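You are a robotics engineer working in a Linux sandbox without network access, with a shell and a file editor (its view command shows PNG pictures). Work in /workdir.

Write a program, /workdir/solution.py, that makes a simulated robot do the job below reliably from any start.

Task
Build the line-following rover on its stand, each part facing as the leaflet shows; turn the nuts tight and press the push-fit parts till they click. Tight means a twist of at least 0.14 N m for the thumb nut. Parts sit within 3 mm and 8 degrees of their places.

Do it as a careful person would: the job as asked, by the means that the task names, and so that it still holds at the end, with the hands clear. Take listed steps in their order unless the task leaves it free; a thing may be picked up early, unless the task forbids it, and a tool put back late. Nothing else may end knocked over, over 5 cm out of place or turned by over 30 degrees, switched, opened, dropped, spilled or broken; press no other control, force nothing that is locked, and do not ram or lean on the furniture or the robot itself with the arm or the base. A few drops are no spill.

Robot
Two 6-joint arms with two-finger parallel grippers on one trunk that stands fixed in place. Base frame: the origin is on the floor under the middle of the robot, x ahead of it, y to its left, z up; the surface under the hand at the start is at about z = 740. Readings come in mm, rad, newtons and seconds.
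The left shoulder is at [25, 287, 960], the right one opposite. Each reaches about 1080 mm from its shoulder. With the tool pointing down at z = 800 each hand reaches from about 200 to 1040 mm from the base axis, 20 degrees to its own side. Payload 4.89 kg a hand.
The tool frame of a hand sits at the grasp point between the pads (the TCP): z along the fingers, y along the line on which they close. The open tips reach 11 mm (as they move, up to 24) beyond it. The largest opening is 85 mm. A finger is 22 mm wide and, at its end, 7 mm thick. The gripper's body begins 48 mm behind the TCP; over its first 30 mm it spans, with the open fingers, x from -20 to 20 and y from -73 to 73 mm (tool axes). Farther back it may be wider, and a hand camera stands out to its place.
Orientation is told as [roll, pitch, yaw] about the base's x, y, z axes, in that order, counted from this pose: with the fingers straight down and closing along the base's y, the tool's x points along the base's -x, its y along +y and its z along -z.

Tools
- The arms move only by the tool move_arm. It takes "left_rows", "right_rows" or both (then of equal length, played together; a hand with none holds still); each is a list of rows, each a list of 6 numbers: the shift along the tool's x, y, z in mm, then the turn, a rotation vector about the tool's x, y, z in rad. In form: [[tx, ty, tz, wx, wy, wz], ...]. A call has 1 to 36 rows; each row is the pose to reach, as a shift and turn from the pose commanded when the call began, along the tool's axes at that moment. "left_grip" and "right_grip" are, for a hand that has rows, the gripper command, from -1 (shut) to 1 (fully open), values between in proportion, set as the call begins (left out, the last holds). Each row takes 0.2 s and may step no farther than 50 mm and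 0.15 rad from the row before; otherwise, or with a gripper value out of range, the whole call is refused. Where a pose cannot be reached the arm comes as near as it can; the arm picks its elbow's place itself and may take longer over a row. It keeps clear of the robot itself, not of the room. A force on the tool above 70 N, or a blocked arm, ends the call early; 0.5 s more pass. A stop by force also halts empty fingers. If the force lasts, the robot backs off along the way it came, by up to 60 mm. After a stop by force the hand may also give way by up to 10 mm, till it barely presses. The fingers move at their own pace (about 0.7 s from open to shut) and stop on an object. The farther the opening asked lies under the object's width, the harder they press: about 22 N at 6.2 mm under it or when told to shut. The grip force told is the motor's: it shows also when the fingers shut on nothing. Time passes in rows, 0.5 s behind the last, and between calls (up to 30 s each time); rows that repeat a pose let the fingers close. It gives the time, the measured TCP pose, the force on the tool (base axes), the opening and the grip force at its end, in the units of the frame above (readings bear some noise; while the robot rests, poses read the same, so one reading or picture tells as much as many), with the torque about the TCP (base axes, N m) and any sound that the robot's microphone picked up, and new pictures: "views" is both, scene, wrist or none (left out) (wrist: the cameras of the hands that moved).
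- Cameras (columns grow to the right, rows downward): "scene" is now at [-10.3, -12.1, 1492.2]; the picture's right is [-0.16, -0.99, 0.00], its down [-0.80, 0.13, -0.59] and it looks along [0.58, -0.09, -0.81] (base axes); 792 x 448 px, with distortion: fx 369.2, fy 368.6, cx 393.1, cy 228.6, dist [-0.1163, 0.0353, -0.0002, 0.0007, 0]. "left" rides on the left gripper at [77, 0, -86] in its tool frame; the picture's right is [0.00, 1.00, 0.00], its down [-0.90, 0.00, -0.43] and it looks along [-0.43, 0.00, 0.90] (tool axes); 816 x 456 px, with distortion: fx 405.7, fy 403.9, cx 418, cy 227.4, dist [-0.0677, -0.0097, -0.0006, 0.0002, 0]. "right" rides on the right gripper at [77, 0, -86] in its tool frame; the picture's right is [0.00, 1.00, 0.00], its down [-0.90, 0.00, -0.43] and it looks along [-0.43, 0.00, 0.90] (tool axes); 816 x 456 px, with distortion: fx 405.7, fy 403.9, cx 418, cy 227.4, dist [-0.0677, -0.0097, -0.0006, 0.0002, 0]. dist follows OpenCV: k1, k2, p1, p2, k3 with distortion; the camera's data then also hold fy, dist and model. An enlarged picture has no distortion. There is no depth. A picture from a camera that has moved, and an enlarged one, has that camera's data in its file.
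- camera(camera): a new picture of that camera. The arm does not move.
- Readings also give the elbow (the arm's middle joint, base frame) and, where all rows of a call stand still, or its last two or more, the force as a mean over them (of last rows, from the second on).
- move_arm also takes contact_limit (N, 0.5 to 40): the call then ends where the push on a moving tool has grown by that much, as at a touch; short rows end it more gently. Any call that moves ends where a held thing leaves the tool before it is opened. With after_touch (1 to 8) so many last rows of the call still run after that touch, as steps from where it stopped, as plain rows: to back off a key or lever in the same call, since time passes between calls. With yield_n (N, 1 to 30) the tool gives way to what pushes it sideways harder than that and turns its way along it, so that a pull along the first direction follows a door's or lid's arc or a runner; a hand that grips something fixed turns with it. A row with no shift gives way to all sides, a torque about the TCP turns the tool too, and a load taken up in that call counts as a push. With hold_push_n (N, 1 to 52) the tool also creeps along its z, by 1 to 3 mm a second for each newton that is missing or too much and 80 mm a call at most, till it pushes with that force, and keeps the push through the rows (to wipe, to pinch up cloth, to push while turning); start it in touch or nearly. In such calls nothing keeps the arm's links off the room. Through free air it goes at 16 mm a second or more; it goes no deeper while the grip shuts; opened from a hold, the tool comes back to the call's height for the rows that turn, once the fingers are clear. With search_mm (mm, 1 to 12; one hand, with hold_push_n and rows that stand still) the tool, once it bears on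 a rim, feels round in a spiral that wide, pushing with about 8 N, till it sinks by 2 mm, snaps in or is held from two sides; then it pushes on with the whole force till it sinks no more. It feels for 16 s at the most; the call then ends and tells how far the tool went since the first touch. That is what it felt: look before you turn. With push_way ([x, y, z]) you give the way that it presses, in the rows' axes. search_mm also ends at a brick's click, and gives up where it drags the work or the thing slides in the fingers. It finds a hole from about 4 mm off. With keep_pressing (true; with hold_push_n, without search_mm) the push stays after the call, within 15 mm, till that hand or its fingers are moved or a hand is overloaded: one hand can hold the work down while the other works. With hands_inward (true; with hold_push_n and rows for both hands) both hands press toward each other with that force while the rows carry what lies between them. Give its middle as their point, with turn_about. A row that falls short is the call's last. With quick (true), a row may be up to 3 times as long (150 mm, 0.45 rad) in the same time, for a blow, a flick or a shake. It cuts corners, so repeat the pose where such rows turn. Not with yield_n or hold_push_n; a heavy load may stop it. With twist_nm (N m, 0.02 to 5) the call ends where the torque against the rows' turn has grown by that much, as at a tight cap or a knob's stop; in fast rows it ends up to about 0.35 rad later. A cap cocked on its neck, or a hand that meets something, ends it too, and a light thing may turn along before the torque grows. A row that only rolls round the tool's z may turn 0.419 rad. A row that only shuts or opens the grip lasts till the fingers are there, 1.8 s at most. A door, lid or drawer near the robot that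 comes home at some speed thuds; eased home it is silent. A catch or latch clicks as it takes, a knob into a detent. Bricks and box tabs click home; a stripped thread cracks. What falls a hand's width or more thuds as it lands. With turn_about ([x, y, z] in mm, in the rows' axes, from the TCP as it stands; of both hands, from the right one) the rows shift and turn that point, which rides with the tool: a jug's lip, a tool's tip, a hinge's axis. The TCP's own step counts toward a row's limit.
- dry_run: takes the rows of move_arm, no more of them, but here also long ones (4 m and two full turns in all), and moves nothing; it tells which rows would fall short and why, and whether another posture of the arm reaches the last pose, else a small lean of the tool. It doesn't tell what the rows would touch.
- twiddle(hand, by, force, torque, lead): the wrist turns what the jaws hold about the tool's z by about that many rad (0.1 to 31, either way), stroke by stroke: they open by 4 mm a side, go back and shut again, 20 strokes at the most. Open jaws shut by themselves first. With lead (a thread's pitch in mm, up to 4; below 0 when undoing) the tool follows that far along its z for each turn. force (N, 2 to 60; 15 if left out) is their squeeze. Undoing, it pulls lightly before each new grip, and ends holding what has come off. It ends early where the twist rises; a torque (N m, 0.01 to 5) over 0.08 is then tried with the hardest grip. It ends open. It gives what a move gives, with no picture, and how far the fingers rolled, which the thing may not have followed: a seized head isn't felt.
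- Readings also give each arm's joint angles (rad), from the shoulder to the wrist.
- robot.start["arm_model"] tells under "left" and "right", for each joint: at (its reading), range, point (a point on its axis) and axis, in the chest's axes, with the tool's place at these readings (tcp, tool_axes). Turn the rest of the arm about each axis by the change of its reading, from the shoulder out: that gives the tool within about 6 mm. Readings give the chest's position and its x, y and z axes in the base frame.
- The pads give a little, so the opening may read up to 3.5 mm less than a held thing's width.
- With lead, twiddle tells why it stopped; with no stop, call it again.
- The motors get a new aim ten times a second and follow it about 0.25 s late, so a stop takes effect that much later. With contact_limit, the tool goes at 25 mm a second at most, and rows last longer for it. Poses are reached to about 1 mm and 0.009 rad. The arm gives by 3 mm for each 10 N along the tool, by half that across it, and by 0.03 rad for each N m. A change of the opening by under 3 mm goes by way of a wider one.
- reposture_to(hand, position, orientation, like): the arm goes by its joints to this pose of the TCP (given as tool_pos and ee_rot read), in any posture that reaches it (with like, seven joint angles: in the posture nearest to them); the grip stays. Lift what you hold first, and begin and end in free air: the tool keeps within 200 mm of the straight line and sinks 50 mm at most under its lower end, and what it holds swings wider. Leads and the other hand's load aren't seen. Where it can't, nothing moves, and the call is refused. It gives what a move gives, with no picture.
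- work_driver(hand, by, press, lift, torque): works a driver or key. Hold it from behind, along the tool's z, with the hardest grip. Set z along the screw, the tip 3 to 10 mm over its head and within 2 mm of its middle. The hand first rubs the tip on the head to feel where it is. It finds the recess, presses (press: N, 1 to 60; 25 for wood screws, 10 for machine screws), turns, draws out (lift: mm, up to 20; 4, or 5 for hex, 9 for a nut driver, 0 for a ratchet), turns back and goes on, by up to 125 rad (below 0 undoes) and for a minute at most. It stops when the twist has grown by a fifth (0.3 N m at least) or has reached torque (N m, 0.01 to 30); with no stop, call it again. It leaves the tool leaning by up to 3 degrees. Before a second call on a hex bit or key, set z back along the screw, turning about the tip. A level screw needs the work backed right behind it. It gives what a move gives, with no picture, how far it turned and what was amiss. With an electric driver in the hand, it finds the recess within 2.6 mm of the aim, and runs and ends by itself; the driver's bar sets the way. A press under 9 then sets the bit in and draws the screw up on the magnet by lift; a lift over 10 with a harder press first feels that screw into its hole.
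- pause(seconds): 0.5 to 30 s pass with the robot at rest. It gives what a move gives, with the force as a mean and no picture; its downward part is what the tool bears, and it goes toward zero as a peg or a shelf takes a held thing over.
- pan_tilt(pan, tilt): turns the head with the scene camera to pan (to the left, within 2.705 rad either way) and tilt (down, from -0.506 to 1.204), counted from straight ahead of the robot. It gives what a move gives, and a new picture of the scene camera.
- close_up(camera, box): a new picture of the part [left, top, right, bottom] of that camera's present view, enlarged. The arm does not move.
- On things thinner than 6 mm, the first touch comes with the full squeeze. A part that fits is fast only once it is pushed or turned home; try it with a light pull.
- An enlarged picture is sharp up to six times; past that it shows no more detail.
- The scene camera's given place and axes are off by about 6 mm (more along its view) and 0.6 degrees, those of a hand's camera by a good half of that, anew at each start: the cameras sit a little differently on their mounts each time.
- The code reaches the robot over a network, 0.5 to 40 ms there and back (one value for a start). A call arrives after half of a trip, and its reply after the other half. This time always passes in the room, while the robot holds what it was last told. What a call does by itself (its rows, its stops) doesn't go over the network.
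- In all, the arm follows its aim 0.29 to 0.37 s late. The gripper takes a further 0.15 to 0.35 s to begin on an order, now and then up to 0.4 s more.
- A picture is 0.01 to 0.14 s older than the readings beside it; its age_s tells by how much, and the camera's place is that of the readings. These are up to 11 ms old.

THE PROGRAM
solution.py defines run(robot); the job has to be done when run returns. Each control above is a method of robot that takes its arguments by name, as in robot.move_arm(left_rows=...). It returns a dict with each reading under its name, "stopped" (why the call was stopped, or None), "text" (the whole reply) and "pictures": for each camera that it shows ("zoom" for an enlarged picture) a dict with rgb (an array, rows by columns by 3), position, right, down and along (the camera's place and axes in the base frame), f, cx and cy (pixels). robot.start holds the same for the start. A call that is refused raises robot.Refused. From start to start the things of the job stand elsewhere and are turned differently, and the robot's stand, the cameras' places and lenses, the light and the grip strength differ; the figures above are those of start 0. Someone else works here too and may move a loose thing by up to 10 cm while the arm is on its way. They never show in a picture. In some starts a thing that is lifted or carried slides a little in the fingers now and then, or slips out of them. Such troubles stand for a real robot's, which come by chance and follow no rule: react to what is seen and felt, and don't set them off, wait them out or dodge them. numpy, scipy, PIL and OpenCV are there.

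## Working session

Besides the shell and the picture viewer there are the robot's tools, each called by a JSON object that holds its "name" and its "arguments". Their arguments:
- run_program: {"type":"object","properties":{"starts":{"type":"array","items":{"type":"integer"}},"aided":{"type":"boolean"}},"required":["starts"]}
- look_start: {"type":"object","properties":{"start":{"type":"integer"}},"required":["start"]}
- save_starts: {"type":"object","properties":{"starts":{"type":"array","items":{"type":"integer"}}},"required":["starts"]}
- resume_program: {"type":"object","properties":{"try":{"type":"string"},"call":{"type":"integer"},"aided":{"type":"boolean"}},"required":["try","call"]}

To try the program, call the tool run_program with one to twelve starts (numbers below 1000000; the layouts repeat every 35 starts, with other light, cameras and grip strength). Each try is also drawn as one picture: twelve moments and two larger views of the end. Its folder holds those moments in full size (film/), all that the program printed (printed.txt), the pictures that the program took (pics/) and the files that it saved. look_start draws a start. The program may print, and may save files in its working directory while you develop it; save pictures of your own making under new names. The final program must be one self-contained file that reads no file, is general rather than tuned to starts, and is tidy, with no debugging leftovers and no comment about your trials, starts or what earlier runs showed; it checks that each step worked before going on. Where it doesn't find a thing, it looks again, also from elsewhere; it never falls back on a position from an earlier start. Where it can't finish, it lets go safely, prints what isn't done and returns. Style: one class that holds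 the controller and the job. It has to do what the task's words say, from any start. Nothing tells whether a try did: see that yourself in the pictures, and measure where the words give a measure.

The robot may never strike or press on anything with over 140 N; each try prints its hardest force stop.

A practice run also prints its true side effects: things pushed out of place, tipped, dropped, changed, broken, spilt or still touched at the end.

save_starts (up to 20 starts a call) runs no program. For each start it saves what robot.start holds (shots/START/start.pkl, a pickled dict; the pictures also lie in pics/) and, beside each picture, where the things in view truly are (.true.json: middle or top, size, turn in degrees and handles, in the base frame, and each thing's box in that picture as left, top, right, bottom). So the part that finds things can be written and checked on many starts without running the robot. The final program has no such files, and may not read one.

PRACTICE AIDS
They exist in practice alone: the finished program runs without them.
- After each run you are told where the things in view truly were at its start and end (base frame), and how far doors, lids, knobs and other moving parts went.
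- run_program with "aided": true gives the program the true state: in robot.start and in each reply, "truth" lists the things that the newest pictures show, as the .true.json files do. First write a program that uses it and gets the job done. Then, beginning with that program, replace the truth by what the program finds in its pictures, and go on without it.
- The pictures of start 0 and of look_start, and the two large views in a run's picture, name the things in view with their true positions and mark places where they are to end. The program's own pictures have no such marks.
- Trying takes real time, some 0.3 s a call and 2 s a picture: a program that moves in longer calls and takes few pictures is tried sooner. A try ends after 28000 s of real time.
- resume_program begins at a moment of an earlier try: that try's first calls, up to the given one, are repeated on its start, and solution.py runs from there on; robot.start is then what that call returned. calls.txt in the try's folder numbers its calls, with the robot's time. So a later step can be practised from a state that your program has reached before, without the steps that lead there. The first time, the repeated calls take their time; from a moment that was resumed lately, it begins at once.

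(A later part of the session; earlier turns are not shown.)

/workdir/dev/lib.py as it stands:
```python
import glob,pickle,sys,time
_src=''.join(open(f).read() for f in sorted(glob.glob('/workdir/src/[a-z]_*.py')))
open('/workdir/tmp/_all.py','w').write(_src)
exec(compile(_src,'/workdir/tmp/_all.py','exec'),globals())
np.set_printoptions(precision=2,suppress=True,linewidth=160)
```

```bash
cd /workdir && sed -n 1,380p src/f_job.py
```

```text
# ---------------------------------------------------------------- the job

HEADROOM = 105.0                    # above the table, nothing loose reaches this high
WORK_AREA = (65, -45, 0), (305, 480)  # its middle in the chassis' frame, and half its length and width
ON_LEVEL = stiffness((20, 20, 1), (0.005, 0.005, 0.2))
PITCH, TIGHT = 0.8, 0.2             # the studs' thread, and the twist in N m at which a nut is surely tight
FOUND = 0.2                         # the least share of evidence for a part to count as seen
ATTEMPTS = 12                       # how often a step is begun afresh


class RoverBuilder:
    """Moves the arms, keeps track of where everything is, and builds the rover."""

    def __init__(self, robot):
        self.robot, self.state = robot, robot.start
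        self.mounts = {hand: HAND_CAMERA for hand in SIDE}
        self.table = 740.0
        self.bases = {}      # the chassis and, once it is on, the deck, each with the parts fitted to it
        self.furniture = []  # the stand, the boards, the deck's rest and the leaflet
        self.loose = []      # the parts that lie about
        self.load = None     # the part in a hand, with its pose in the tool's frame
        self.last_seen = None  # where the part of this step was last seen or felt
        self.clicked = False   # whether that part has been heard to click, or been turned tight
        self.popped = False    # whether something has been heard to pop out of its seat
        self.grips = {}      # for each kind of part, the ways to hold it
        self.to_do = list(STEPS)

    # ------------------------------------------------------------ moving

    def tool(self, hand):
        axes = Rotation.from_euler('xyz', self.state[hand + '_ee_rot']).as_matrix() @ downward()
        return pose(self.state[hand + '_tool_pos'], axes)

    def width(self, hand):
        return self.state[hand + '_width']

    def play(self, hand, poses, opening=None, **options):
        """Moves through poses, counted from where the hand stands. False if something stopped it."""
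        if opening is not None:
            options[hand + '_grip'] = float(np.clip(2 * opening / OPEN - 1, -1, 1))
        base = self.tool(hand)
        for first in range(0, len(poses), 22):
            batch = poses[first:first + 22]
            steps = [inverse(base) @ goal for goal in batch]
            rows = [np.round(np.r_[step[:3, 3], turn_vector(step[:3, :3])], 5).tolist() for step in steps]
            self.state, base = self.robot.move_arm(**{hand + '_rows': rows}, **options), batch[-1]
            self.listen()
            if self.state['stopped']:
                return False
        return True

    def listen(self):
        heard = ' '.join(line for line in self.state['text'].splitlines() if line.startswith('heard'))
        self.clicked |= 'snap' in heard or 'click' in heard
        self.popped |= 'pop' in heard

    def move(self, hand, goal, opening=None, stride=40.0, **options):
        return self.play(hand, path(hand, self.tool(hand), goal, stride) + [goal], opening, **options)

    def stay(self, hand, rows, opening=None, **options):
        return self.play(hand, [self.tool(hand)] * rows, opening, **options)

    def home_in(self, hand, goal, within):
        """Moves gently to a pose and takes out what is left of the error."""
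        for _ in range(5):
            shift, angle = gap(self.tool(hand), goal)
            if shift < within and angle < 0.006:
                break
            if not self.move(hand, goal, stride=10, contact_limit=6):
                return False
        return True

    def resistance(self, hand, way):
        return -np.dot(self.state.get(hand + '_mean force', self.state[hand + '_wrist_force']), way)

    def nudge(self, hand, shift):
        self.play(hand, [shifted(self.tool(hand), shift)] * 3)

    def advance(self, hand, way, length, most):
        """Feels its way forward by `length`, or until a click or a resistance of `most`; then takes the push off."""
        start, left, rows = self.tool(hand), length, []
        while left > 0:
            left = max(left - np.clip(left / 8, 0.7, 3), 0)
            rows.append(shifted(start, way * (length - left)))
        if rows and self.play(hand, rows, contact_limit=2.5):
            return
        for _ in range(50):
            gone = (self.tool(hand) - start)[:3, 3] @ way
            if self.clicked or self.popped or self.resistance(hand, way) > most or gone > length - 0.5:
                break
            self.nudge(hand, way * max(most / 20, 0.6))
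        for _ in range(4):
            if self.resistance(hand, way) > 2.5:
                self.nudge(hand, -way * self.resistance(hand, way) / 4)

    def travel(self, hand, goal, opening=None):
        """Goes to a pose by a way that keeps clear of everything."""
        start, points = self.tool(hand), self.obstacles()
        span = (0, OPEN) if opening is not None else (self.width(hand),) * 2
        far = np.hypot(*(goal - start)[:2, 3]) > 70

        def room(tool, floor):
            return clearance(hand, tool, span, points, floor, self.load) if reachable(hand, tool, 3) else -np.inf

        enough, best, most = min(15, room(start, self.table) - 2, room(goal, self.table) - 2), None, -np.inf
        for rise, back in sorted(itertools.product((0, 30, 60, 110, 180, 260), (0, 70, 160)), key=sum):
            height = max(start[2, 3], goal[2, 3]) + rise
            up, over = (shifted(p, (height - p[2, 3]) * Z - back * X) for p in (start, goal))
            legs = [path(hand, a, b) for a, b in ((start, up), (up, over), (over, goal))]
            floors = self.table, self.table + far * (30 if self.load else HEADROOM - 15), self.table
            least = min(room(tool, floor) for leg, floor in zip(legs, floors) for tool in leg)
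            if least > most:
                best, most = legs[0] + legs[1] + legs[2], least
            if least >= enough:
                break
        if most < min(enough, 3):
            return False
        return self.play(hand, best + [goal] * 2, opening) and gap(self.tool(hand), goal)[0] < 10

    def back_off(self, hand, length=55):
        return self.move(hand, self.tool(hand) @ pose(-length * Z), stride=20)

    def park(self, hand):
        goal = pose((480, SIDE[hand] * 500, 1080), downward())
        if gap(self.tool(hand), goal)[0] > 20 and not self.travel(hand, goal, OPEN):
            raise RuntimeError(f'the {hand} arm finds no way back')

    def use(self, hand):
        """Makes room for one hand by parking the other."""
        self.park('left' if hand == 'right' else 'right')

    # ------------------------------------------------------------ what is where

    @property
    def chassis(self):
        return self.bases['chassis'].pose

    def fixed(self):
        return list(self.bases.values()) + self.furniture

    def known(self, without=None):
        return self.fixed() + [t for t in self.loose if t is not without]

    def screens(self, part):
        """The things that may hide a part."""
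        return [t for t in self.known(part) if t.kind not in BOARDS.values()
                and np.hypot(*(t.pose - part.pose)[:2, 3]) < size_of(t.body) + 120]

    def forget(self, part):
        self.loose = [t for t in self.loose if t is not part]

    def obstacles(self, things=None):
        things = self.known() if things is None else things
        points = np.concatenate([np.empty((0, 3))] + [apply(t.pose, t.body.skin) for t in things])
        return points[points[:, 2] > self.table + 2]

    def relief(self, things, middle, extent):
        """A grid over an area, each point raised to the top of the things there."""
        lines = [np.arange(-half, half + 1, 6.0) + centre for centre, half in zip(middle, extent)]
        grid = np.stack(np.meshgrid(*lines, self.table, indexing='ij'), -1)[:, :, 0]
        points = self.obstacles(things)
        cells = np.round((points[:, :2] - grid[0, 0, :2]) / 6).astype(int)
        inside = ((cells >= 0) & (cells < grid.shape[:2])).all(1)
        np.maximum.at(grid[..., 2], tuple(cells[inside].T), points[inside, 2])
        return grid

    def floors(self, point, radius):
        """The heights at which something may rest near a point."""
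        tops = self.relief([t for t in self.fixed() if t.kind is not LEAFLET], point, (radius, radius))[..., 2]
        low, high = np.percentile(tops, (5, 90))
        return np.linspace(low, high, int((high - low) / 5 + 0.5) + 1)

    def missing(self, part):
        return sum(step.kind is part for step in self.to_do) - sum(t.kind is part for t in self.loose)

    # ------------------------------------------------------------ looking

    def picture(self, camera, centre, half):
        """An enlarged picture about a pixel, `half` rows up and down, with its camera's pose as given."""
        size = np.array(self.robot.start['pictures'][camera]['rgb'].shape[1::-1])
        half = size * np.clip(half / size[1], 0.1, 0.5)
        centre = np.clip(centre, half, size - half)
        frame_box = [int(round(v)) for v in np.r_[centre - half, centre + half]]
        picture = self.robot.close_up(camera=camera, box=frame_box)['pictures']['zoom']
        axes = Rotation.from_matrix(np.transpose([picture[way] for way in ('right', 'down', 'along')])).as_matrix()
        return picture, pose(picture['position'], axes)

    def look(self, hand, point, radius, screens=()):
        """A view of what lies within a radius of a point, by a hand's camera from where it stands."""
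        lens, tool = self.robot.start['pictures'][hand], self.tool(hand)
        local = apply(inverse(tool @ self.mounts[hand]), point)
        scale = lens['f'] / local[2]
        picture, given = self.picture(hand, local[:2] * scale + (lens['cx'], lens['cy']), radius * scale)
        tool[:3, :3] = given[:3, :3] @ HAND_CAMERA[:3, :3].T
        view = make_view(picture, tool @ self.mounts[hand],
                         [(shape(fingers(self.width(hand)), 50), tool)] + [(t.body, t.pose) for t in screens])
        view.tool = tool
        return view

    def go_and_look(self, hand, point, radius, cost, ranges=(220, 290, 370), without=None):
        """Looks at a point from the place that costs least and gives a free sight. None if there is none."""
        others = [t for t in self.known(without) if np.hypot(*(t.pose[:3, 3] - point)[:2]) < size_of(t.body) + 120]
        points, options = self.obstacles(), []
        for far, yaw, lean in itertools.product(ranges, np.arange(-4, 4) * np.pi / 4, (0.35, 0, -0.3, -0.6)):
            axes = downward(yaw, lean)
            tool = pose(point - axes @ apply(HAND_CAMERA, far * Z), axes)
            if reachable(hand, tool):
                options.append((cost(tool, axes @ HAND_CAMERA[:3, 2]) + (far - ranges[0]) / 250, tool))

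        def hindrance(tool):
            if clearance(hand, tool, (OPEN, OPEN), points, self.table + HEADROOM - 20) < 20:
                return np.inf
            eye = apply(tool, HAND_CAMERA[:3, 3])
            depths = [cast(t.body, apply(inverse(t.pose), eye), unit([point - eye]) @ t.pose[:3, :3]).min() for t in others]
            return 2.0 * (min(depths, default=np.inf) < np.linalg.norm(point - eye) - 15)

        self.use(hand)
        tool = cheapest(options, hindrance)[1]
        if tool is None or not self.travel(hand, tool, OPEN):
            return None
        return self.look(hand, point, radius, self.screens(without) if without else ())

    def look_anew(self, hand, point, radius, views, axis=None, **options):
        """Adds a view of a point from a direction unlike those of the views so far, and roughly along an axis."""
        roll = posture(hand, self.tool(hand)).roll
        wanted = 0.75 if len(views) < 2 else 1.3

        def cost(tool, sight):
            novelty = min((np.arccos(np.clip(sight @ unit(point - v.eye), -1, 1)) for v in views), default=wanted)
            slant = np.arccos(-sight[2])
            return (3 * max(wanted - novelty, 0) + 0.1 * abs(posture(hand, tool).roll - roll)
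                    + abs(slant - 0.45) * (1.0 if len(views) < 2 else 0.2)
                    + (0 if axis is None else 6 * max(0.65 - abs(sight @ axis), 0)))

        view = self.go_and_look(hand, point, radius, cost, **options)
        if view:
            views.append(view)
        return view

    def hand_for(self, point):
        return 'left' if point[1] > 0 else 'right'

    # ------------------------------------------------------------ getting to know the room

    def find_stand(self):
        """Finds the chassis and the leaflet, roughly, with the head's camera."""
        square = resting_turns(CHASSIS, np.arange(-0.3, 0.31, 0.1))
        for pan in (0.0, 0.35, -0.35):
            self.state = self.robot.pan_tilt(pan=pan, tilt=0.8)
            lens = self.state['pictures']['scene']
            view = make_view(*self.picture('scene', np.array([lens['cx'], lens['cy']]), 0.4 * lens['f']))
            height = self.table + TABLE_BELOW_CHASSIS
            guesses = [guess for spot in spots(CHASSIS, [view], [], (700, 0), (300, 450), [height], 5)
                       for guess in search(CHASSIS, spot, [view], 70, [height - 3], square, keep=1)]
            fits = [rate(CHASSIS.body, refine(CHASSIS.body, guess, [view], (8, 4, 2), ON_LEVEL)[0], [view])
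                    for guess in guesses]
            best = max(fits, key=lambda fit: fit.total, default=None)
            if best and best.share > FOUND:
                break
        else:
            raise RuntimeError('the chassis is nowhere to be seen')
        self.bases['chassis'] = thing(CHASSIS, best.pose)
        behind = apply(self.chassis, (250, -110, 0))
        self.state = self.robot.pan_tilt(pan=float(np.arctan2(behind[1], behind[0])), tilt=0.65)
        view = make_view(*self.picture('scene', np.array([lens['cx'], lens['cy']]), 0.45 * lens['f']))
        leaflet = search(LEAFLET, behind, [view], 170, [self.table], resting_turns(LEAFLET, np.arange(-0.8, 0.81, 0.1)))[0]
        self.furniture = [thing(LEAFLET, refine(LEAFLET.body, leaflet, [view], (24, 12, 6), ON_LEVEL)[0])]

    def calibrate(self, hand):
        """Measures how a hand's camera sits on its mount by looking at the chassis from several sides."""
        views, fits = [], []
        for yaw, lean in ((0, 0.35), (0, -0.6), (0.8, 0), (1.6, -0.3), (-0.8, 0.35), (-1.6, -0.3), (-2.4, 0.35)):
            wanted = pose(axes=downward(yaw * SIDE[hand], lean))
            view = self.go_and_look(hand, apply(self.chassis, (5, 0, 0)), 200,
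                                    lambda tool, sight: gap(tool, wanted)[1], (190, 240, 300))
            if not view:
                continue
            guess = fits[0][0] if fits else search(CHASSIS, self.chassis[:3, 3], [view], 30, [self.chassis[2, 3] - 3],
                                                   [self.chassis[:3, :3]])[0]
            fit = refine(CHASSIS.body, guess, [view], (8, 5, 2.5, 1.2, 0.7))
            if rate(CHASSIS.body, fit[0], [view]).share > 0.35:
                views.append(view)
                fits.append(fit)
        if len(views) < 4:
            raise RuntimeError(f'the {hand} camera gets too few views of the chassis')
        error, place = hand_eye(views, fits)
        self.mounts[hand] = self.mounts[hand] @ error
        self.bases['chassis'].pose = pose(place[:3, 3], between(place[:3, 2], Z) @ place[:3, :3])
        self.table = place[2, 3] - TABLE_BELOW_CHASSIS

    def sweep(self, hand, slant=0.0):
        """Views from above of a hand's side of the work area."""
        views = []
        for row, x in enumerate((265, 140, 15, -110)):
            for y in (140, 350)[::1 if row % 2 else -1]:
                point = apply(self.chassis, (x, SIDE[hand] * y, -TABLE_BELOW_CHASSIS))
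                views.append(self.go_and_look(hand, point, 400, lambda tool, sight: abs(np.arccos(-sight[2]) - slant)
                                              + gap(tool, pose(axes=downward(0, 0.35 - slant)))[1], (320, 400, 480)))
        return [view for view in views if view]

    def find_furniture(self, views):
        leaflet = self.furniture[0]
        leaflet.pose = refine(LEAFLET.body, leaflet.pose, views, (12, 6, 3), ON_LEVEL)[0]
        self.furniture.append(thing(STAND, self.chassis))
        for side, part in BOARDS.items():
            near = apply(self.chassis, (-50, side * 244, -24))
            chosen = sorted(views, key=lambda view: np.linalg.norm(view.eye - near))[:5]
            guess = search(part, near, chosen, 60, [self.table], resting_turns(part, np.arange(-0.3, 0.31, 0.05)))[0]
            self.furniture.append(thing(part, refine(part.body, guess, chosen, (10, 5, 2), ON_LEVEL)[0]))

    def identify(self, part, views, places, count, reach=None):
        """Tries the part at some places; gives up to `count` things that are well borne out and not yet known."""
        size, fits = size_of(part.body), []
        for place in places:
            chosen = best_views(views, place, min(size, 30))
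            if chosen:
                guesses = search(part, place, chosen, reach or 8 + 0.5 * size, self.floors(place, size + (reach or 0)),
                                 resting_turns(part), tilts=1, keep=3)
                fits += settle(part, guesses, chosen)[:1]
        found = []
        for fit in sorted(fits, key=lambda fit: -fit.share):
            core = apply(fit.pose, part.body.centre[:1])
            taken = any(distance(t.body.solids, apply(inverse(t.pose), core))[0] < 1.5 for t in self.known() + found)
            if fit.share > FOUND and not taken and len(found) < count:
                found.append(thing(part, fit.pose))
        return found

    def find_parts(self, part, views, middle, extent):
        """Adds to the loose parts the missing ones of a kind that the views show within an area."""
        count = self.missing(part)
        if count > 0:
            heights = [self.table + 12] + [self.table + 72] * (part is MAST) + [self.table + 36] * (part in (SONAR, WHEEL))
            places = spots(part, views, self.known(), middle, extent, heights, 2 * count + 4)
            self.loose += self.identify(part, views, places, count)

    def survey(self):
        for hand in SIDE:
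            self.park(hand)
        self.find_stand()
        views = []
        for hand in ('right', 'left'):
            self.calibrate(hand)
            views += self.sweep(hand)
        self.find_furniture(views)
        middle, extent = apply(self.chassis, WORK_AREA[0]), WORK_AREA[1]
        self.find_parts(DECK, views, middle, extent)
        places = spots(DECK_REST, views, self.known(), middle, extent, [self.table + 12], 4)
        self.furniture += self.identify(DECK_REST, views, places, 1, reach=60)
        for part in (CONTROLLER, RED_MOTOR, BLUE_MOTOR, SONAR, WHEEL, CELL, MAST, SENSOR, NUT, SPACER):
            self.find_parts(part, views, middle, extent)

    def locate(self, part):
        """Looks closely at a loose part until its pose is beyond doubt. False if it is not there."""
        kind_, size = part.kind, size_of(part.body)
        hand, near, views = self.hand_for(part.pose[:3, 3]), part.pose[:3, 3], []
        for _ in range(6):
            axis = part.pose[:3, 1] if kind_ is WHEEL and views else None
            if not self.look_anew(hand, near, 1.2 * size + 16, views, axis, without=part):
                break
            if len(views) < 2:
                continue
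            guesses = search(kind_, near, views[-3:], 18, self.floors(near, size), resting_turns(kind_), tilts=2)
            fits = settle(kind_, guesses + [part.pose], views, (size / 5 + 2, size / 10 + 1, 1.5, 0.8))
            part.pose, part.views = fits[0].pose, views
            if fits[0].share < FOUND and len(views) > 2:
                return False
            if kind_ is WHEEL:
                sided = by_its_hole(part.pose, views)
                if sided is None:
                    continue
                fits = settle(kind_, [sided], views, (1.5, 0.8))
                part.pose = fits[0].pose
            if fits[0].share > FOUND and all(fits[0].total - fit.total > min(0.06 * fits[0].total, 25) for fit in fits[1:]):
                return True
        return len(views) > 1 and fits[0].share > FOUND

    def hunt(self, part, near):
        """Looks for a missing part about a place, and then all over the work area from above and aslant."""
```

```bash
cd /workdir && sed -n 380,740p src/f_job.py
```

```text
        """Looks for a missing part about a place, and then all over the work area from above and aslant."""
        if near is not None:
            near, views = np.r_[near[:2], self.table + 10], []
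            for _ in range(3):
                self.look_anew(self.hand_for(near), near, 170, views, ranges=(340, 420))
            self.find_parts(part, views, near, (170, 170))
            if self.missing(part) > 0:
                self.loose += self.identify(part, views, [near], 1, reach=50)
        for slant in (0.0, 0.7):
            if not any(t.kind is part for t in self.loose):
                views = self.sweep('left', slant) + self.sweep('right', slant)
                self.find_parts(part, views, apply(self.chassis, WORK_AREA[0]), np.add(WORK_AREA[1], 90))
                if self.missing(part) > 0:
                    tiles = apply(self.chassis, list(itertools.product((-80, 0, 80), (-40, 40), [0])))
                    self.loose += self.identify(part, views, tiles, 1, reach=55)

    # ------------------------------------------------------------ planning

    def hardship(self, hand, tool, opening, points, way_in=(0, 0, 0)):
        """What it costs in room and reach to work at a tool pose that is reached from above or along `way_in`."""
        before = shifted(tool, -np.array(way_in))
        if not all(reachable(hand, p) for p in (tool, tool @ pose(-55 * Z), shifted(before, 20 * Z))):
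            return np.inf
        room = clearance(hand, tool, opening, points, self.table, most=4)
        if room > 0.7 and np.any(way_in):
            room = clearance(hand, before, opening, points, self.table, most=room)
        if room < 0.7:
            return np.inf
        stance = posture(hand, tool)
        return (3 * (1 - room / 4) ** 2 + max(1 - stance.spare / 70, 0) + max(abs(stance.roll) - 2.2, 0)
                + 0.001 * np.hypot(*(tool[:2, 3] - (60, SIDE[hand] * 420))))

    def plan(self, part, things, goals, way_in=(0, 0, 0), play=4.5):
        """The best way to take a loose part from among some things and bring it to one of its goals, or None.

        `goals` gives for a grip the (cost, pose) pairs of where the part may go.
        """
        if part.kind.name not in self.grips:
            self.grips[part.kind.name] = grips(part.kind)
        places, points, options = np.array(look_alikes(part.kind, part.pose)), self.obstacles(things), []
        for grip in self.grips[part.kind.name]:
            tools = places @ grip.tool
            costs = 1.5 * lean_of(tools) ** 2 + 2 * slope_of(tools)
            takes = [(costs[i] + more, (places[i], min(grip.width + spread, OPEN)))
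                     for i in np.nonzero((lean_of(tools) < 1.1) & (slope_of(tools) < 0.55))[0]
                     for spread, more in ((13, 0), (7, 0.6), (4, 1.8))]
            ends = takes and goals(grip)
            if ends:
                least = sum(min(cost for cost, _ in pairs) for pairs in (takes, ends))
                options += [(grip.cost + least, Record(hand=hand, grip=grip, takes=takes, ends=ends, least=least))
                            for hand in SIDE]

        def extra(plan):
            hand, grip = plan.hand, plan.grip
            cost, take = cheapest(plan.takes, lambda take: self.hardship(
                hand, take[0] @ grip.tool, (grip.width, take[1]), points))
            if take is None:
                return np.inf
            plan.place, plan.opening = take
            more, plan.goal = cheapest(plan.ends, lambda goal: self.hardship(
                hand, goal @ grip.tool, (grip.width, grip.width + play), points, way_in))
            return cost + more - plan.least

        return cheapest(options, extra, patience=60)[1]

    def plan_seating(self, part, step, things):
        """The best way to carry a part straight to its seat, or None."""
        base = self.bases[step.on].pose
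        seats = base @ np.array(look_alikes(step.kind, step.pose))

        def goals(grip):
            tools = seats @ grip.tool
            outward = (unit((tools - self.chassis)[:, :3, 3] * (1, 1, 0)) * tools[:, :3, 0]).sum(1)
            costs = 3 * lean_of(tools) + 0.15 * (1 + outward)
            return [(costs[i], seats[i]) for i in np.nonzero((lean_of(tools) < step.kind.lean) & (slope_of(tools) < 0.05))[0]]

        return self.plan(part, things, goals, base[:3, :3] @ step.way * (step.kind.engage + 6))

    def free_spots(self, part, avoid):
        """Level places with room for a part and the fingers, those that both hands reach best first."""
        grid = self.relief(self.known(part), apply(self.chassis, (10, 0, 0)), (200, 400))
        tops, found = grid[..., 2].astype(np.float32), []
        for margin in (30, 15):
            across = 2 * int((size_of(part.body) + margin) / 6) + 1
            disc = cv2.getStructuringElement(cv2.MORPH_ELLIPSE, (across, across))
            level = (cv2.dilate(tops, disc) - cv2.erode(tops, disc) < 2) & (tops < self.table + 10)
            level[:across // 2] = False
            found += [(max(np.hypot(*(p[:2] - (60, side * 420))) for side in (1, -1)) + 10 * (30 - margin), p)
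                      for p in grid[level] if all(np.hypot(*(p - q)[:2]) > 90 for q in avoid)]
        kept = []
        for _, place in sorted(found, key=lambda pair: pair[0]):
            if len(kept) < 8 and all(np.linalg.norm(place - other) > 60 for other in kept):
                kept.append(place)
        return kept

    def plan_relay(self, part, things, avoid=()):
        """The best way to put a part down in a free place, as nearly upright as can be, or None."""
        stands = [pose(place + 3 * Z, turn(Z * yaw)) for place in self.free_spots(part, avoid)
                  for yaw in (0, np.pi / 2, -np.pi / 2, np.pi)]
        rests = []
        for up in part.kind.rests:
            axes = between(up, Z)
            upset, height = np.arccos(up[2]), lowest(part.body, axes)
            rests += [(6 * upset + 0.03 * height, place) for place in look_alikes(part.kind, pose(height * Z, axes), np.pi / 4)]

        def goals(grip):
            fit = [(cost + lean_of(tool) ** 2, place) for cost, place in rests
                   if slope_of(tool := place @ grip.tool) < 0.05 and lean_of(tool) < 0.95]
            return [(cost + 0.06 * rank, stand @ place) for cost, place in sorted(fit, key=lambda pair: pair[0])[:2]
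                    for rank, stand in enumerate(stands)]

        return self.plan(part, things, goals, play=10)

    # ------------------------------------------------------------ handling

    def holding(self, hand):
        return self.load is not None and abs(self.width(hand) - self.load.grip.width + 0.8) < 3

    def grasp(self, part, plan):
        """Closes the fingers on a part as planned. False if it has been moved, or if the fingers don't get it."""
        hand, grip = plan.hand, plan.grip
        self.use(hand)
        if not self.travel(hand, plan.place @ grip.tool @ pose(-55 * Z), plan.opening):
            return False
        view = self.look(hand, part.pose[:3, 3], 1.2 * size_of(part.body) + 10, self.screens(part))
        place = refine(part.body, plan.place, part.views[-2:] + [view], (1.5, 0.8))[0]
        fit = rate(part.body, place, [view], 0.6)
        if fit.share < 0.6 * FOUND and fit.amount > 30:
            return False
        goal = nearest_alike(part.kind, place, plan.place) @ grip.tool
        down = self.move(hand, goal @ pose(-32 * Z)) and self.move(hand, goal, stride=8, contact_limit=5)
        if (down and self.home_in(hand, goal, 0.8)) or gap(self.tool(hand), goal)[0] < 2:
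            self.stay(hand, 1, 0)
            held = inverse(self.tool(hand)) @ goal @ inverse(grip.tool)
            held[1, 3] = inverse(grip.tool)[1, 3]
            self.load = Record(kind=part.kind, body=part.body, grip=grip, pose=held)
            if self.holding(hand):
                self.forget(part)
                return True
            self.load = None
            self.stay(hand, 1, plan.opening)
        self.back_off(hand)
        return False

    def lift(self, hand):
        self.move(hand, shifted(self.tool(hand), 25 * Z), stride=10, contact_limit=12)

    def let_go(self, hand, play):
        """Opens the fingers a little and draws the hand back. Gives the part, now loose, where it was last felt."""
        part, width = thing(self.load.kind, self.tool(hand) @ self.load.pose), self.load.grip.width
        self.load = None
        self.loose.append(part)
        self.stay(hand, 1, min(width + play, OPEN))
        self.back_off(hand)
        return part

    def lose(self, hand):
        """Takes note that the part has slipped out of the fingers."""
        self.last_seen, self.load = apply(self.tool(hand), self.load.pose[:3, 3]), None
        self.back_off(hand, 25)

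    def put_down(self, hand, place):
        """Sets the held part down at a pose, or failing that, right below where it is."""
        goal = place @ inverse(self.load.pose)
        if self.holding(hand) and self.travel(hand, shifted(goal, 20 * Z)):
            self.move(hand, shifted(goal, -4 * Z), stride=3, contact_limit=3)
        elif self.holding(hand):
            self.move(hand, shifted(self.tool(hand), (self.table - self.tool(hand)[2, 3]) * Z), stride=5, contact_limit=3)
        if self.holding(hand):
            self.last_seen = self.let_go(hand, 10).pose[:3, 3]
        else:
            self.lose(hand)

    def put_aside(self, hand):
        """Sets the held part down in a free place, turned as it is."""
        part = thing(self.load.kind, self.tool(hand) @ self.load.pose)
        axes, points = part.pose[:3, :3], self.obstacles()
        places = [pose(spot + Z * lowest(part.body, axes), axes) for spot in self.free_spots(part, ())]
        self.put_down(hand, min(places, default=part.pose, key=lambda place: self.hardship(
            hand, shifted(place, 3 * Z) @ inverse(self.load.pose), (self.width(hand), self.width(hand) + 10), points)))

    def aim(self, hand, step, place):
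        """Finds the held part and its base in one view. Gives the tool's pose for the part's place on that base."""
        load, base = self.load, self.bases[step.on]
        view = self.look(hand, apply(self.tool(hand), load.pose[:3, 3]), max(45, 0.8 * size_of(load.body)),
                         [t for t in self.bases.values() if t is not base])
        belief = stiffness((0.6, 0.15, 0.6), (0.01, 0.03, 0.01), view.tool[:3, :3])
        fit = rate(load.body, refine(load.body, view.tool @ load.pose, [view], (2, 1.2, 0.7), belief)[0], [view])
        belief = stiffness((8, 0.15, 8), (0.01, 0.3, 0.01), view.tool[:3, :3])
        slid = rate(load.body, refine(load.body, view.tool @ load.pose, [view], (9, 5, 2.5, 1.2, 0.7), belief)[0], [view])
        if slid.total > fit.total + 0.1 * fit.amount:
            fit = slid
        load.pose = inverse(view.tool) @ nearest_alike(load.kind, fit.pose, view.tool @ load.pose)
        view.screens.append((load.body, fit.pose))
        base.pose = refine(base.body, base.pose, [view], (3, 1.5, 0.8), stiffness((1.5, 1.5, 0.2), (0.002, 0.002, 0.015)))[0]
        return base.pose @ place @ inverse(load.pose)

    def insert(self, hand, step, goal):
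        """Feels the held part into its seat, whose tool pose is `goal`. True once it is past the seat's rim."""
        part, way = step.kind, self.way(step)
        inside = part.engage - (5.5 if part is WHEEL else 2)

        def short():
            return (goal - self.tool(hand))[:3, 3] @ way

        for peck in range(10):
            aside = turn(way * 2.4 * peck) @ np.cross(way, X) * 0.45 * np.sqrt(peck)
            if short() < part.engage + 1:
                self.nudge(hand, way * (short() - part.engage - 2))
            self.home_in(hand, shifted(goal, aside - way * (part.engage + 2)), 0.35)
            self.advance(hand, way, short() - inside + 1.5, 5.5)
            if not self.holding(hand):
                return False
            if self.clicked or short() < inside:
                break
        else:
            return False
        if part is not NUT and not self.clicked:
            self.advance(hand, way, short() + (6 if part.push else 2), part.push or 8)
        return True

    def tighten(self, hand, step):
        """Turns the held nut, which sits on its stud, until the twist says that it is tight."""
        tool, stud = self.tool(hand), self.seat_of(step)[:3, 3]
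        upright = pose(np.r_[stud[:2], tool[2, 3]], between(tool[:3, 2], -Z) @ tool[:3, :3])
        if (gap(tool, upright) > np.array([1.0, 0.03])).any():
            self.stay(hand, 1, self.load.grip.width + 8)
            self.home_in(hand, upright, 0.4)
        for _ in range(6):
            self.state = self.robot.twiddle(hand=hand, by=25, lead=PITCH, torque=TIGHT)
            if 'torque asked for' in self.state['text']:
                return True
            if self.tool(hand)[2, 3] < tool[2, 3] - NUT.engage - 1:
                break
        return False

    def seat(self, hand, step, place):
        """Takes the held part to its seat, given on its base, and puts it in. True if it is then fast there."""
        part, base = step.kind, self.bases[step.on]
        for attempt in range(3):
            hover = shifted(base.pose @ place @ inverse(self.load.pose), -self.way(step) * (part.engage + 8))
            arrived = self.move(hand, hover, stride=8) if attempt else self.travel(hand, hover)
            if not (arrived and self.holding(hand)):
                break
            if self.insert(hand, step, self.aim(hand, step, place)):
                return self.finish(hand, step)
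            if not self.holding(hand):
                break
        if self.holding(hand):
            self.move(hand, shifted(self.tool(hand), -10 * self.way(step)), stride=5)
            self.put_aside(hand)
        else:
            self.lose(hand)
        return False

    def finish(self, hand, step):
        """Tightens or releases the part that has gone into its seat. True if it is fast and seen to sit there."""
        if step.kind is NUT:
            self.clicked = self.tighten(hand, step)
        part = self.let_go(hand, 10 if step.kind is NUT else 4.5)
        place = self.seat_of(step)
        self.last_seen = place[:3, 3]
        self.stay(hand, 1, OPEN)
        view = self.look(hand, place[:3, 3], 1.2 * size_of(part.body) + 15, self.bases.values())
        belief = stiffness((2, 2, 0.15), 0.05, between(Z, place[:3, 3] - view.eye))
        part.pose = refine(part.body, place, [view], (3, 1.5, 0.8), belief)[0]
        fit = rate(part.body, part.pose, [view])
        return fit.share > FOUND / 2 and self.accept(part, step)

    def accept(self, part, step):
        """Counts a part to the rover if it sits true and has been made fast."""
        shift, angle = difference(part.kind, part.pose, self.seat_of(step))
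        if shift > 2.4 or angle > 0.11 or ((step.kind.push or step.kind is NUT) and not self.clicked):
            return False
        self.forget(part)
        if step.kind is DECK:
            self.bases['deck'] = thing(DECK, pose(part.pose[:3, 3], between(part.pose[:3, 2], Z) @ part.pose[:3, :3]))
        else:
            base = self.bases[step.on]
            base.body = shape(base.body.solids + moved(part.body.solids, step.pose), base.body.spacing)
        return True

    # ------------------------------------------------------------ building

    def seat_of(self, step):
        return self.bases[step.on].pose @ step.pose

    def way(self, step):
        return self.bases[step.on].pose[:3, :3] @ step.way

    def entered(self, part, step):
        """Whether a part is in its seat at least part of the way."""
        offset, way = (self.seat_of(step) - part.pose)[:3, 3], self.way(step)
        return (np.linalg.norm(np.cross(offset, way)) < 3 and offset @ way < max(step.kind.engage - 2, 4)
                and difference(part.kind, part.pose, self.seat_of(step))[1] < 0.2)

    def work_on(self, part, step):
        """Brings a part that has just been located nearer to being fitted. True once it is."""
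        if self.entered(part, step) and self.accept(part, step):
            return True
        things = self.known(part)
        plan = self.plan_seating(part, step, things)
        if plan and self.entered(part, step):
            if not self.grasp(part, plan):
                return False
            if not self.clicked and step.kind is not NUT:
                self.advance(plan.hand, self.way(step), step.kind.engage + 4, step.kind.push + 6)
            return self.finish(plan.hand, step)
        self.clicked = False
        if plan:
            if self.grasp(part, plan):
                self.lift(plan.hand)
                return self.seat(plan.hand, step, inverse(self.bases[step.on].pose) @ plan.goal)
            return False
        plan = self.plan_relay(part, things)
        if not plan:
            raise RuntimeError(f'no hand finds a way to take the {part.kind.name}')
        if self.grasp(part, plan):
            self.lift(plan.hand)
            self.put_down(plan.hand, shifted(plan.goal, -3 * Z))
        return False

    def do(self, step):
        """Does one step of the leaflet, starting afresh whenever something goes amiss."""
        self.last_seen, self.clicked, self.popped = None, False, False
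        for _ in range(ATTEMPTS):
            near = self.seat_of(step)[:3, 3] if self.last_seen is None else self.last_seen
            choice = sorted((t for t in self.loose if t.kind is step.kind), key=lambda t: np.linalg.norm(t.pose[:3, 3] - near))
            if not choice or (self.last_seen is not None and np.linalg.norm(choice[0].pose[:3, 3] - near) > 25):
                self.hunt(step.kind, self.last_seen)
                if not any(t.kind is step.kind for t in self.loose):
                    return False
                self.last_seen = None
                continue
            part = choice[0]
            found = self.locate(part)
            self.last_seen = part.pose[:3, 3]
            if not found:
                self.forget(part)
            elif self.work_on(part, step):
                return True
        return False

    def build(self):
        try:
            self.survey()
            while self.to_do and self.do(self.to_do[0]):
                self.to_do.pop(0)
            for hand in SIDE:
                self.park(hand)
        except RuntimeError as error:
            print('Stopped:', error)
        print('Not done: ' + ', '.join(step.kind.name for step in self.to_do) if self.to_do else 'The rover is built.')


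def run(robot):
    RoverBuilder(robot).build()
```

```bash
cd /workdir && ls dev && cat dev/build.py dev/off.py dev/truth.py dev/tools.py && cat dev/tail*.py
```

```text
ba.py
base0.py
build.py
cam.py
dims.py
dump.py
exp.py
lib.py
measure.py
mont.py
off.py
ortho.py
rect.py
survey0.py
tail_collect.py
tail_log.py
tail_survey.py
tools.py
truth.py
"""build.py [log [RUN STEP [UNTIL]] | devfile ...]: writes solution.py from src plus optional dev tails"""
import glob,sys,json
src=''.join(open(f).read() for f in sorted(glob.glob('/workdir/src/[a-z]_*.py')))
a=sys.argv[1:]
if a[:1]==['log']:
    src+='\n\n'+open('/workdir/dev/tail_log.py').read()
    if len(a)==2: src+=f'\n_UNTIL={a[1]}\n'
    if len(a)>2:
        run=glob.glob(f'/workdir/runs/{a[1]}*')[0]; S=json.load(open(run+'/states.json'))[a[2]]
        src+=f'\n_RESUME={S!r}\n'; print('resume',run.split('/')[-1],'call',S['call'])
        if len(a)>3: src+=f'_UNTIL={a[3]}\n'
else:
    for f in a: src+='\n\n'+open(f).read()
compile(src,'solution.py','exec'); open('/workdir/solution.py','w').write(src); print(src.count('\n'),'lines')
"""offline builder from a run's saved state"""
import glob,json,pickle,time,os
exec(open('/workdir/dev/tools.py').read())
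KINDS.update({'b1':BOARDS[1],'b-1':BOARDS[-1]})
np.set_printoptions(precision=2,suppress=True,linewidth=200)
def offline(run,n):
    run=glob.glob(f'/workdir/runs/{run}*')[0]; S=json.load(open(run+'/states.json'))[str(n)]
    s=RoverBuilder(Record(start={})); up=lambda p: thing(KINDS[p[0]],np.array(p[1]))
    s.table=S['table']; s.mounts={h:np.array(m) for h,m in S['mounts'].items()}; s.bases={k:up(p) for k,p in S['bases'].items()}
    s.furniture=[up(p) for p in S['furniture']]; s.loose=[up(p) for p in S['loose']]; s.to_do=list(STEPS[S['n']:])
    for st in STEPS[:S['n']]:
        if st.kind is not DECK:
            base=s.bases[st.on]; base.body=shape(base.body.solids+moved(st.kind.body.solids,st.pose),base.body.spacing)
    return s
def log(run): return pickle.load(open(glob.glob(f'/workdir/runs/{run}*')[0]+'/log.pkl','rb'))
import glob,json,numpy as np
def truth(n):
    T={}
    for f in glob.glob(f'/workdir/shots/{n}/pics/*.true.json'):
        for t in json.load(open(f))['things']: T[(t['name'],tuple(t['centre']))]=t
    return T
exec(open('/workdir/dev/lib.py').read())
def undist(pic):
    if 'dist' not in pic: return pic
    K=np.array([[pic['f'],0,pic['cx']],[0,pic['fy'],pic['cy']],[0,0,1]]); N=K.copy(); N[1,1]=K[0,0]
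    return {**pic,'rgb':cv2.undistort(pic['rgb'],K,np.array(pic['dist'],float),None,N)}
def cam_of(pic):
    R=np.array([pic['right'],pic['down'],pic['along']],float).T; u,_,vt=np.linalg.svd(R); return pose(pic['position'],u@vt)
def paint(view,things,sc=1):
    im=cv2.resize(np.clip(view.rgb[:,:,::-1],0,255).astype(np.uint8),None,fx=sc,fy=sc,interpolation=cv2.INTER_CUBIC)
    for body,T in things:
        o=outline(body,apply(inverse(T),view.eye)); P=apply(T,o.points); ok=seen(view,P)
        for (u,v),cr in zip(((project(view,P)+0.5)*sc-0.5)[ok],o.crease[ok]): cv2.circle(im,(int(u*16),int(v*16)),14,(0,255,0) if cr else (255,0,255),-1,cv2.LINE_AA,4)
    return im
def crop(view,things,centre,r,size=300):
    im=paint(view,things,2); u,v=project(view,np.array(centre,float))*2; s=r*2*view.focal/np.linalg.norm(view.eye-centre)
    return cv2.warpAffine(im,np.array([[size/2/s,0,size/2-u*size/2/s],[0,size/2/s,size/2-v*size/2/s]]),(size,size),flags=cv2.INTER_AREA)
def sheet(ims,cols,out='/workdir/tmp/m.png'):
    ims=list(ims); H=max(i.shape[0] for i in ims); W=max(i.shape[1] for i in ims)
    ims=[cv2.copyMakeBorder(i,0,H-i.shape[0],0,W-i.shape[1],0) for i in ims]
    while len(ims)%cols: ims.append(np.zeros_like(ims[0]))
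    cv2.imwrite(out,np.vstack([np.hstack(ims[i:i+cols]) for i in range(0,len(ims),cols)]))
def brief(T): return f"{T[:3,3].round(1)} z{T[:3,2].round(2)} x{T[:3,0].round(2)}"
def crop(view,things,centre,r,size=300):
    u,v=project(view,np.array(centre,float)); s=r*view.focal/np.linalg.norm(view.eye-centre); k=size/2/s
    im=cv2.warpAffine(np.clip(view.rgb[:,:,::-1],0,255).astype(np.uint8),np.array([[k,0,size/2-u*k],[0,k,size/2-v*k]]),(size,size),flags=cv2.INTER_CUBIC)
    for body,T in things:
        o=outline(body,apply(inverse(T),view.eye)); P=apply(T,o.points); ok=seen(view,P)
        for (a,b),cr in zip(((project(view,P)-(u,v))*k+size/2)[ok],o.crease[ok]): cv2.circle(im,(int(a*16),int(b*16)),16,(0,255,0) if cr else (255,0,255),-1,cv2.LINE_AA,4)
    return im
KINDS={k.name:k for k in [RED_MOTOR,BLUE_MOTOR,WHEEL,CELL,SENSOR,SPACER,DECK,NUT,CONTROLLER,SONAR,MAST,CHASSIS,STAND,DECK_REST,LEAFLET]}
def view_from(e,mounts=None):
    if e['pic']['rgb'].ndim<3: e={**e,'pic':{**e['pic'],'rgb':cv2.imdecode(e['pic']['rgb'],1)}}
    m=HAND_CAMERA if mounts is None else mounts[e['hand']]
    v=make_view(e['pic'],e['tool']@m,[(shape(fingers(e['width']),50),e['tool'])]); v.tool=e['tool']; v.hand=e['hand']; return v
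def things_from(D):
    return [thing(KINDS.get(n) or BOARDS[1 if T[1,3]>D['things'][0][1][1,3] else -1],T) for n,T in D['things']]

def _collect(self):
    done=set()
    for part in sorted(self.loose,key=lambda t:t.pose[1,3])+[t for t in self.furniture if t.kind is DECK_REST]:
        if part.kind.name in done and part.kind not in (NUT,SPACER): continue
        if part.kind in (NUT,SPACER) and part.kind.name+'2' in done: continue
        done.add(part.kind.name+('2' if part.kind.name in done else ''))
        views=[]; near=part.pose[:3,3]; size=size_of(part.body)
        for i in range(6):
            self.look_anew(self.hand_for(near),near,1.15*size+10,views,without=part,ranges=(170,220,290))
        _LOG[-1].setdefault('notes',[]).append(('locate',part.kind.name,part.pose.copy(),[v.n for v in views],True))
        _say(part.kind.name,[v.n for v in views])
    for x in (70,-10,-70):
        views=[]; near=apply(self.chassis,(x,0,5))
        for i in range(4): self.look_anew('left' if i<2 else 'right',near,75,views,ranges=(170,220,290))
        _LOG[-1].setdefault('notes',[]).append(('locate','chassis',self.chassis.copy(),[v.n for v in views],True))
_B.build=_collect
import pickle,time,traceback,os,json
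_RESUME=None; _UNTIL=99; _SKIP=True; _LIMIT=2600; ATTEMPTS=4
np.set_printoptions(precision=2,suppress=True,linewidth=200)
_B=RoverBuilder; _LOG=[]; _T0=time.time(); _OUT=open('trace.txt','w'); _N=[0]; _CPU={}
def _say(*a): print(f'[{time.time()-_T0:4.0f}s c{_N[0]}]',*a,file=_OUT,flush=True)
def _brief(T): return f"{T[:3,3].round(1)} z{T[:3,2].round(2)} x{T[:3,0].round(2)}"
def _tw(a,b): return (twist_between(a,b)*[1,1,1,57.3,57.3,57.3]).round(2)
def _wrap(name,after=None,before=None):
    f=getattr(_B,name)
    def g(self,*a,**k):
        pre=before(self,*a,**k) if before else None
        t=time.process_time(); r=f(self,*a,**k); _CPU[name]=_CPU.get(name,0)+time.process_time()-t
        if after: after(self,r,pre,*a,**k)
        return r
    setattr(_B,name,g)
def _extra(st): return [l for l in st['text'].split('\n') if not l.startswith(('left','right','chest','head','time'))]
_wrap('picture',lambda s,r,p,*a: setattr(s,'_pic',{**r[0],'rgb':cv2.imencode('.jpg',r[0]['rgb'],[1,97,cv2.IMWRITE_JPEG_SAMPLING_FACTOR,cv2.IMWRITE_JPEG_SAMPLING_FACTOR_444])[1]}))
def _look(s,v,p,hand,point,radius,screens=()):
    v.n=len(_LOG); _LOG.append(dict(hand=hand,tool=v.tool,width=s.width(hand),pic=s._pic,point=np.array(point),radius=radius,call=_N[0],load=s.load and (s.load.kind.name,s.load.pose.copy()),step=len(STEPS)-len(s.to_do)))
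_wrap('look',_look)
_CREEP=[None]
def _d(s,hand):
    g=getattr(s,'_goal',None); return (s.tool(hand)-g)[:3,3].round(1) if g is not None else s.tool(hand)[:3,3]
def _play(s,r,p,hand,poses,opening=None,**o):
    x=[('touch' if 'as was asked' in l else l[:130]) for l in _extra(s.state)]
    if _CREEP[0] is not None:
        way=_CREEP[0][0]; _CREEP[0].append(f"{-_d(s,hand)@way:.1f}:{s.resistance(hand,way):.0f}"+''.join('!'+l.replace('heard: ','') for l in x))
    elif x: _say('   .',o,'d',_d(s,hand),'F',s.state[hand+'_wrist_force'],'w',s.width(hand),x)
def _adv0(s,hand,way,length,most): _CREEP[0]=[way]; return _d(s,hand)
def _adv(s,r,p,hand,way,length,most):
    _say('   adv',most,p,' '.join(_CREEP[0][1:]),_d(s,hand),'F',s.state[hand+'_wrist_force'],'w',s.width(hand)); _CREEP[0]=None
_wrap('advance',_adv,_adv0)
_wrap('play',_play)
_wrap('travel',lambda s,r,p,hand,goal,*a,**k: r or _say('  TRAVEL FAILED',hand,_brief(goal),'from',_brief(s.tool(hand))))
_wrap('go_and_look',lambda s,r,p,hand,pt,*a,**k: r or _say('  NO LOOK',hand,pt))
def _surv(s,r,p):
    _say('chassis',_brief(s.chassis),[(h,_tw(HAND_CAMERA,s.mounts[h])) for h in SIDE],'missing',[x.kind.name for x in STEPS if s.missing(x.kind)>0]); s._survey=[(t.kind.name,t.pose.copy()) for t in s.known()]
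_wrap('survey',_surv)
_wrap('find_parts'); _wrap('calibrate'); _wrap('find_furniture'); _wrap('sweep')
def _loc(s,r,p,part):
    vs=getattr(part,'views',[]); f=rate(part.body,part.pose,vs)
    _say(' locate',part.kind.name,r,_brief(part.pose),'moved',np.round(difference(part.kind,p,part.pose),2),'views',[v.n for v in vs],'share',round(f.share,2))
    _LOG[-1].setdefault('notes',[]).append(('locate',part.kind.name,part.pose.copy(),[v.n for v in vs],r))
_wrap('locate',_loc,lambda s,part: part.pose.copy())
_wrap('hunt',lambda s,r,p,part,near: _say(' HUNT',part.name,near,[_brief(t.pose) for t in s.loose if t.kind is part]))
def _plan(name):
    def f(s,r,p,part,*a,**k):
        if not r: return _say(' '+name,'NONE')
        t=r.place@r.grip.tool; g=r.goal@r.grip.tool
        _say(' '+name,r.hand,'w',r.grip.width,'open',r.opening,'cost',round(r.grip.cost,1),'take z',t[:3,2].round(2),'goal',_brief(g),'spare',round(posture(r.hand,t).spare))
    return f
_wrap('plan_seating',_plan('plan')); _wrap('plan_relay',_plan('RELAY'))
_wrap('grasp',lambda s,r,p,part,plan: _say(' take' if r else ' TAKE FAILED','w',s.width(plan.hand),r and _tw(inverse(plan.grip.tool),s.load.pose),'view',len(_LOG)-1))
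def _aim(s,r,p,hand,step,place):
    s._goal=r; _say(' aim held',_tw(p[0],s.load.pose),'base',_tw(p[1],s.bases[step.on].pose),'view',len(_LOG)-1)
    _LOG[-1].setdefault('notes',[]).append(('aim',s.load.kind.name,s.load.pose.copy(),s.bases[step.on].pose.copy()))
_wrap('aim',_aim,lambda s,hand,step,place:(s.load.pose.copy(),s.bases[step.on].pose.copy()))
def _ins(s,r,p,hand,step,goal): r or _say(' INSERT FAILED')
_wrap('insert',_ins)
_wrap('tighten',lambda s,r,p,hand,*a: _say(' tighten',r,(s.tool(hand)-s._goal)[:3,3],_extra(s.state)))
_wrap('let_go',lambda s,r,p,*a: setattr(s,'_goal',None))
_wrap('put_down',lambda s,r,p,*a: _say(' put down',s.last_seen))
_wrap('lose',lambda s,r,p,*a: _say(' LOST',s.last_seen))
def _acc(s,r,p,part,step):
    if not hasattr(part,'views'): _LOG[-1].setdefault('notes',[]).append(('seated',step.kind.name,s.bases[step.on].pose.copy(),part.pose.copy()))
    _say(' seated' if r else ' NOT SEATED','view',len(_LOG)-1,_tw(p,nearest_alike(part.kind,part.pose,p)),'clicked',s.clicked)
_wrap('accept',_acc,lambda s,part,step: s.seat_of(step))
_wrap('finish',lambda s,r,p,hand,step: r or _say(' FINISH FAILED view',len(_LOG)-1))
_KINDS={k.name:k for k in [RED_MOTOR,BLUE_MOTOR,WHEEL,CELL,SENSOR,SPACER,DECK,NUT,CONTROLLER,SONAR,MAST,CHASSIS,STAND,DECK_REST,LEAFLET]}
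_KINDS.update({'b1':BOARDS[1],'b-1':BOARDS[-1]}); _NAME={id(k):n for n,k in _KINDS.items()}
_STATES={}
def _pack(t): return (_NAME[id(t.kind)],t.pose.tolist())
def _do(s,step):
    n=len(STEPS)-len(s.to_do); _say('==',n,step.kind.name)
    _STATES[n]=dict(lens={k:[p['f'],p['cx'],p['cy'],p['rgb'].shape] for k,p in s.robot.start['pictures'].items()},call=_N[0],n=n,table=s.table,mounts={h:m.tolist() for h,m in s.mounts.items()},bases={k:_pack(t) for k,t in s.bases.items()},furniture=[_pack(t) for t in s.furniture],loose=[_pack(t) for t in s.loose])
    json.dump(_STATES,open('states.json','w'))
_wrap('do',None,_do)
def _restore(s,S):
    up=lambda p: thing(_KINDS[p[0]],np.array(p[1]))
    s.table=S['table']; s.mounts={h:np.array(m) for h,m in S['mounts'].items()}; s.bases={k:up(p) for k,p in S['bases'].items()}
    s.furniture=[up(p) for p in S['furniture']]; s.loose=[up(p) for p in S['loose']]; s.to_do=list(STEPS[S['n']:]); _N[0]=S['call']
    for st in STEPS[:S['n']]:
        if st.kind is not DECK:
            base=s.bases[st.on]; base.body=shape(base.body.solids+moved(st.kind.body.solids,st.pose),base.body.spacing)
    s.to_do_all=s.to_do
class _Count:
    def __init__(s,r): s._r=r
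    def __getattr__(s,n):
        v=getattr(s._r,n)
        if n=='start' and _RESUME: return {**v,'pictures':{k:dict(f=f,cx=cx,cy=cy,rgb=np.zeros(sh,np.uint8)) for k,(f,cx,cy,sh) in _RESUME['lens'].items()}}
        if n in('start','Refused'): return v
        def f(*a,**k):
            _N[0]+=1; r=v(*a,**k)
            if n=='twiddle': _say('   twiddle',r[k['hand']+'_tool_pos'],_extra(r))
            return r
        return f
def _dump(b): pickle.dump(dict(log=_LOG,mounts=b.mounts,table=b.table,things=getattr(b,'_survey',[(t.kind.name,t.pose) for t in b.known()])),open('log.pkl','wb'))
def run(robot):
    b=_B(_Count(robot))
    if _RESUME:
        _restore(b,_RESUME); b.survey=lambda: None
        if 'left_tool_pos' not in b.state: b.state=robot.pause(seconds=0.5)
    _real_do=b.do
    def _dev_do(step):
        if len(STEPS)-len(b.to_do)>=_UNTIL or time.time()-_T0>_LIMIT: return False
        try: ok=_real_do(step)
        except RuntimeError as e:
            if not _SKIP: raise
            _say('ERROR',e); ok=False
        if not ok: _say('STEP FAILED'); print('failed',len(STEPS)-len(b.to_do),step.kind.name)
        _dump(b)
        return ok or (_SKIP and step.kind is not DECK)
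    b.do=_dev_do
    try: b.build()
    except Exception: traceback.print_exc(); traceback.print_exc(file=_OUT)
    _say('cpu',{k:round(v) for k,v in _CPU.items() if v>2})
    _dump(b)
    print('real',round(time.time()-_T0),'s;',{w:n for w in('FAILED','NOT SEATED','HUNT','LOST','pop','thud','RELAY') if (n:=open('trace.txt').read().count(w))})
import pickle,time,traceback
np.set_printoptions(precision=2,suppress=True,linewidth=160)
def run(robot):
    b=RoverBuilder(robot); log=[]; look=b.look; t0=time.time()
    def logged(hand,point,radius,screens=()):
        v=look(hand,point,radius,screens); log.append(dict(hand=hand,tool=v.tool,width=b.width(hand),pic=b._pic,point=point,radius=radius)); return v
    pic=b.picture
    def picl(*a):
        r=pic(*a); b._pic=r[0]; return r
    b.look=logged; b.picture=picl
    try:
        b.survey()
        print('chassis',b.chassis[:3,3],turn_vector(b.chassis[:3,:3]),'t',round(time.time()-t0),b.state['time'])
        for h in SIDE: e=inverse(HAND_CAMERA)@b.mounts[h]; print(h,e[:3,3],turn_vector(e[:3,:3])*1000)
        print('missing',[(s.kind.name) for s in STEPS if b.missing(s.kind)>0])
    except Exception: traceback.print_exc()
    pickle.dump(dict(log=log,mounts=b.mounts,table=b.table,things=[(t.kind.name,t.pose) for t in b.known()]),open('log.pkl','wb'))
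```

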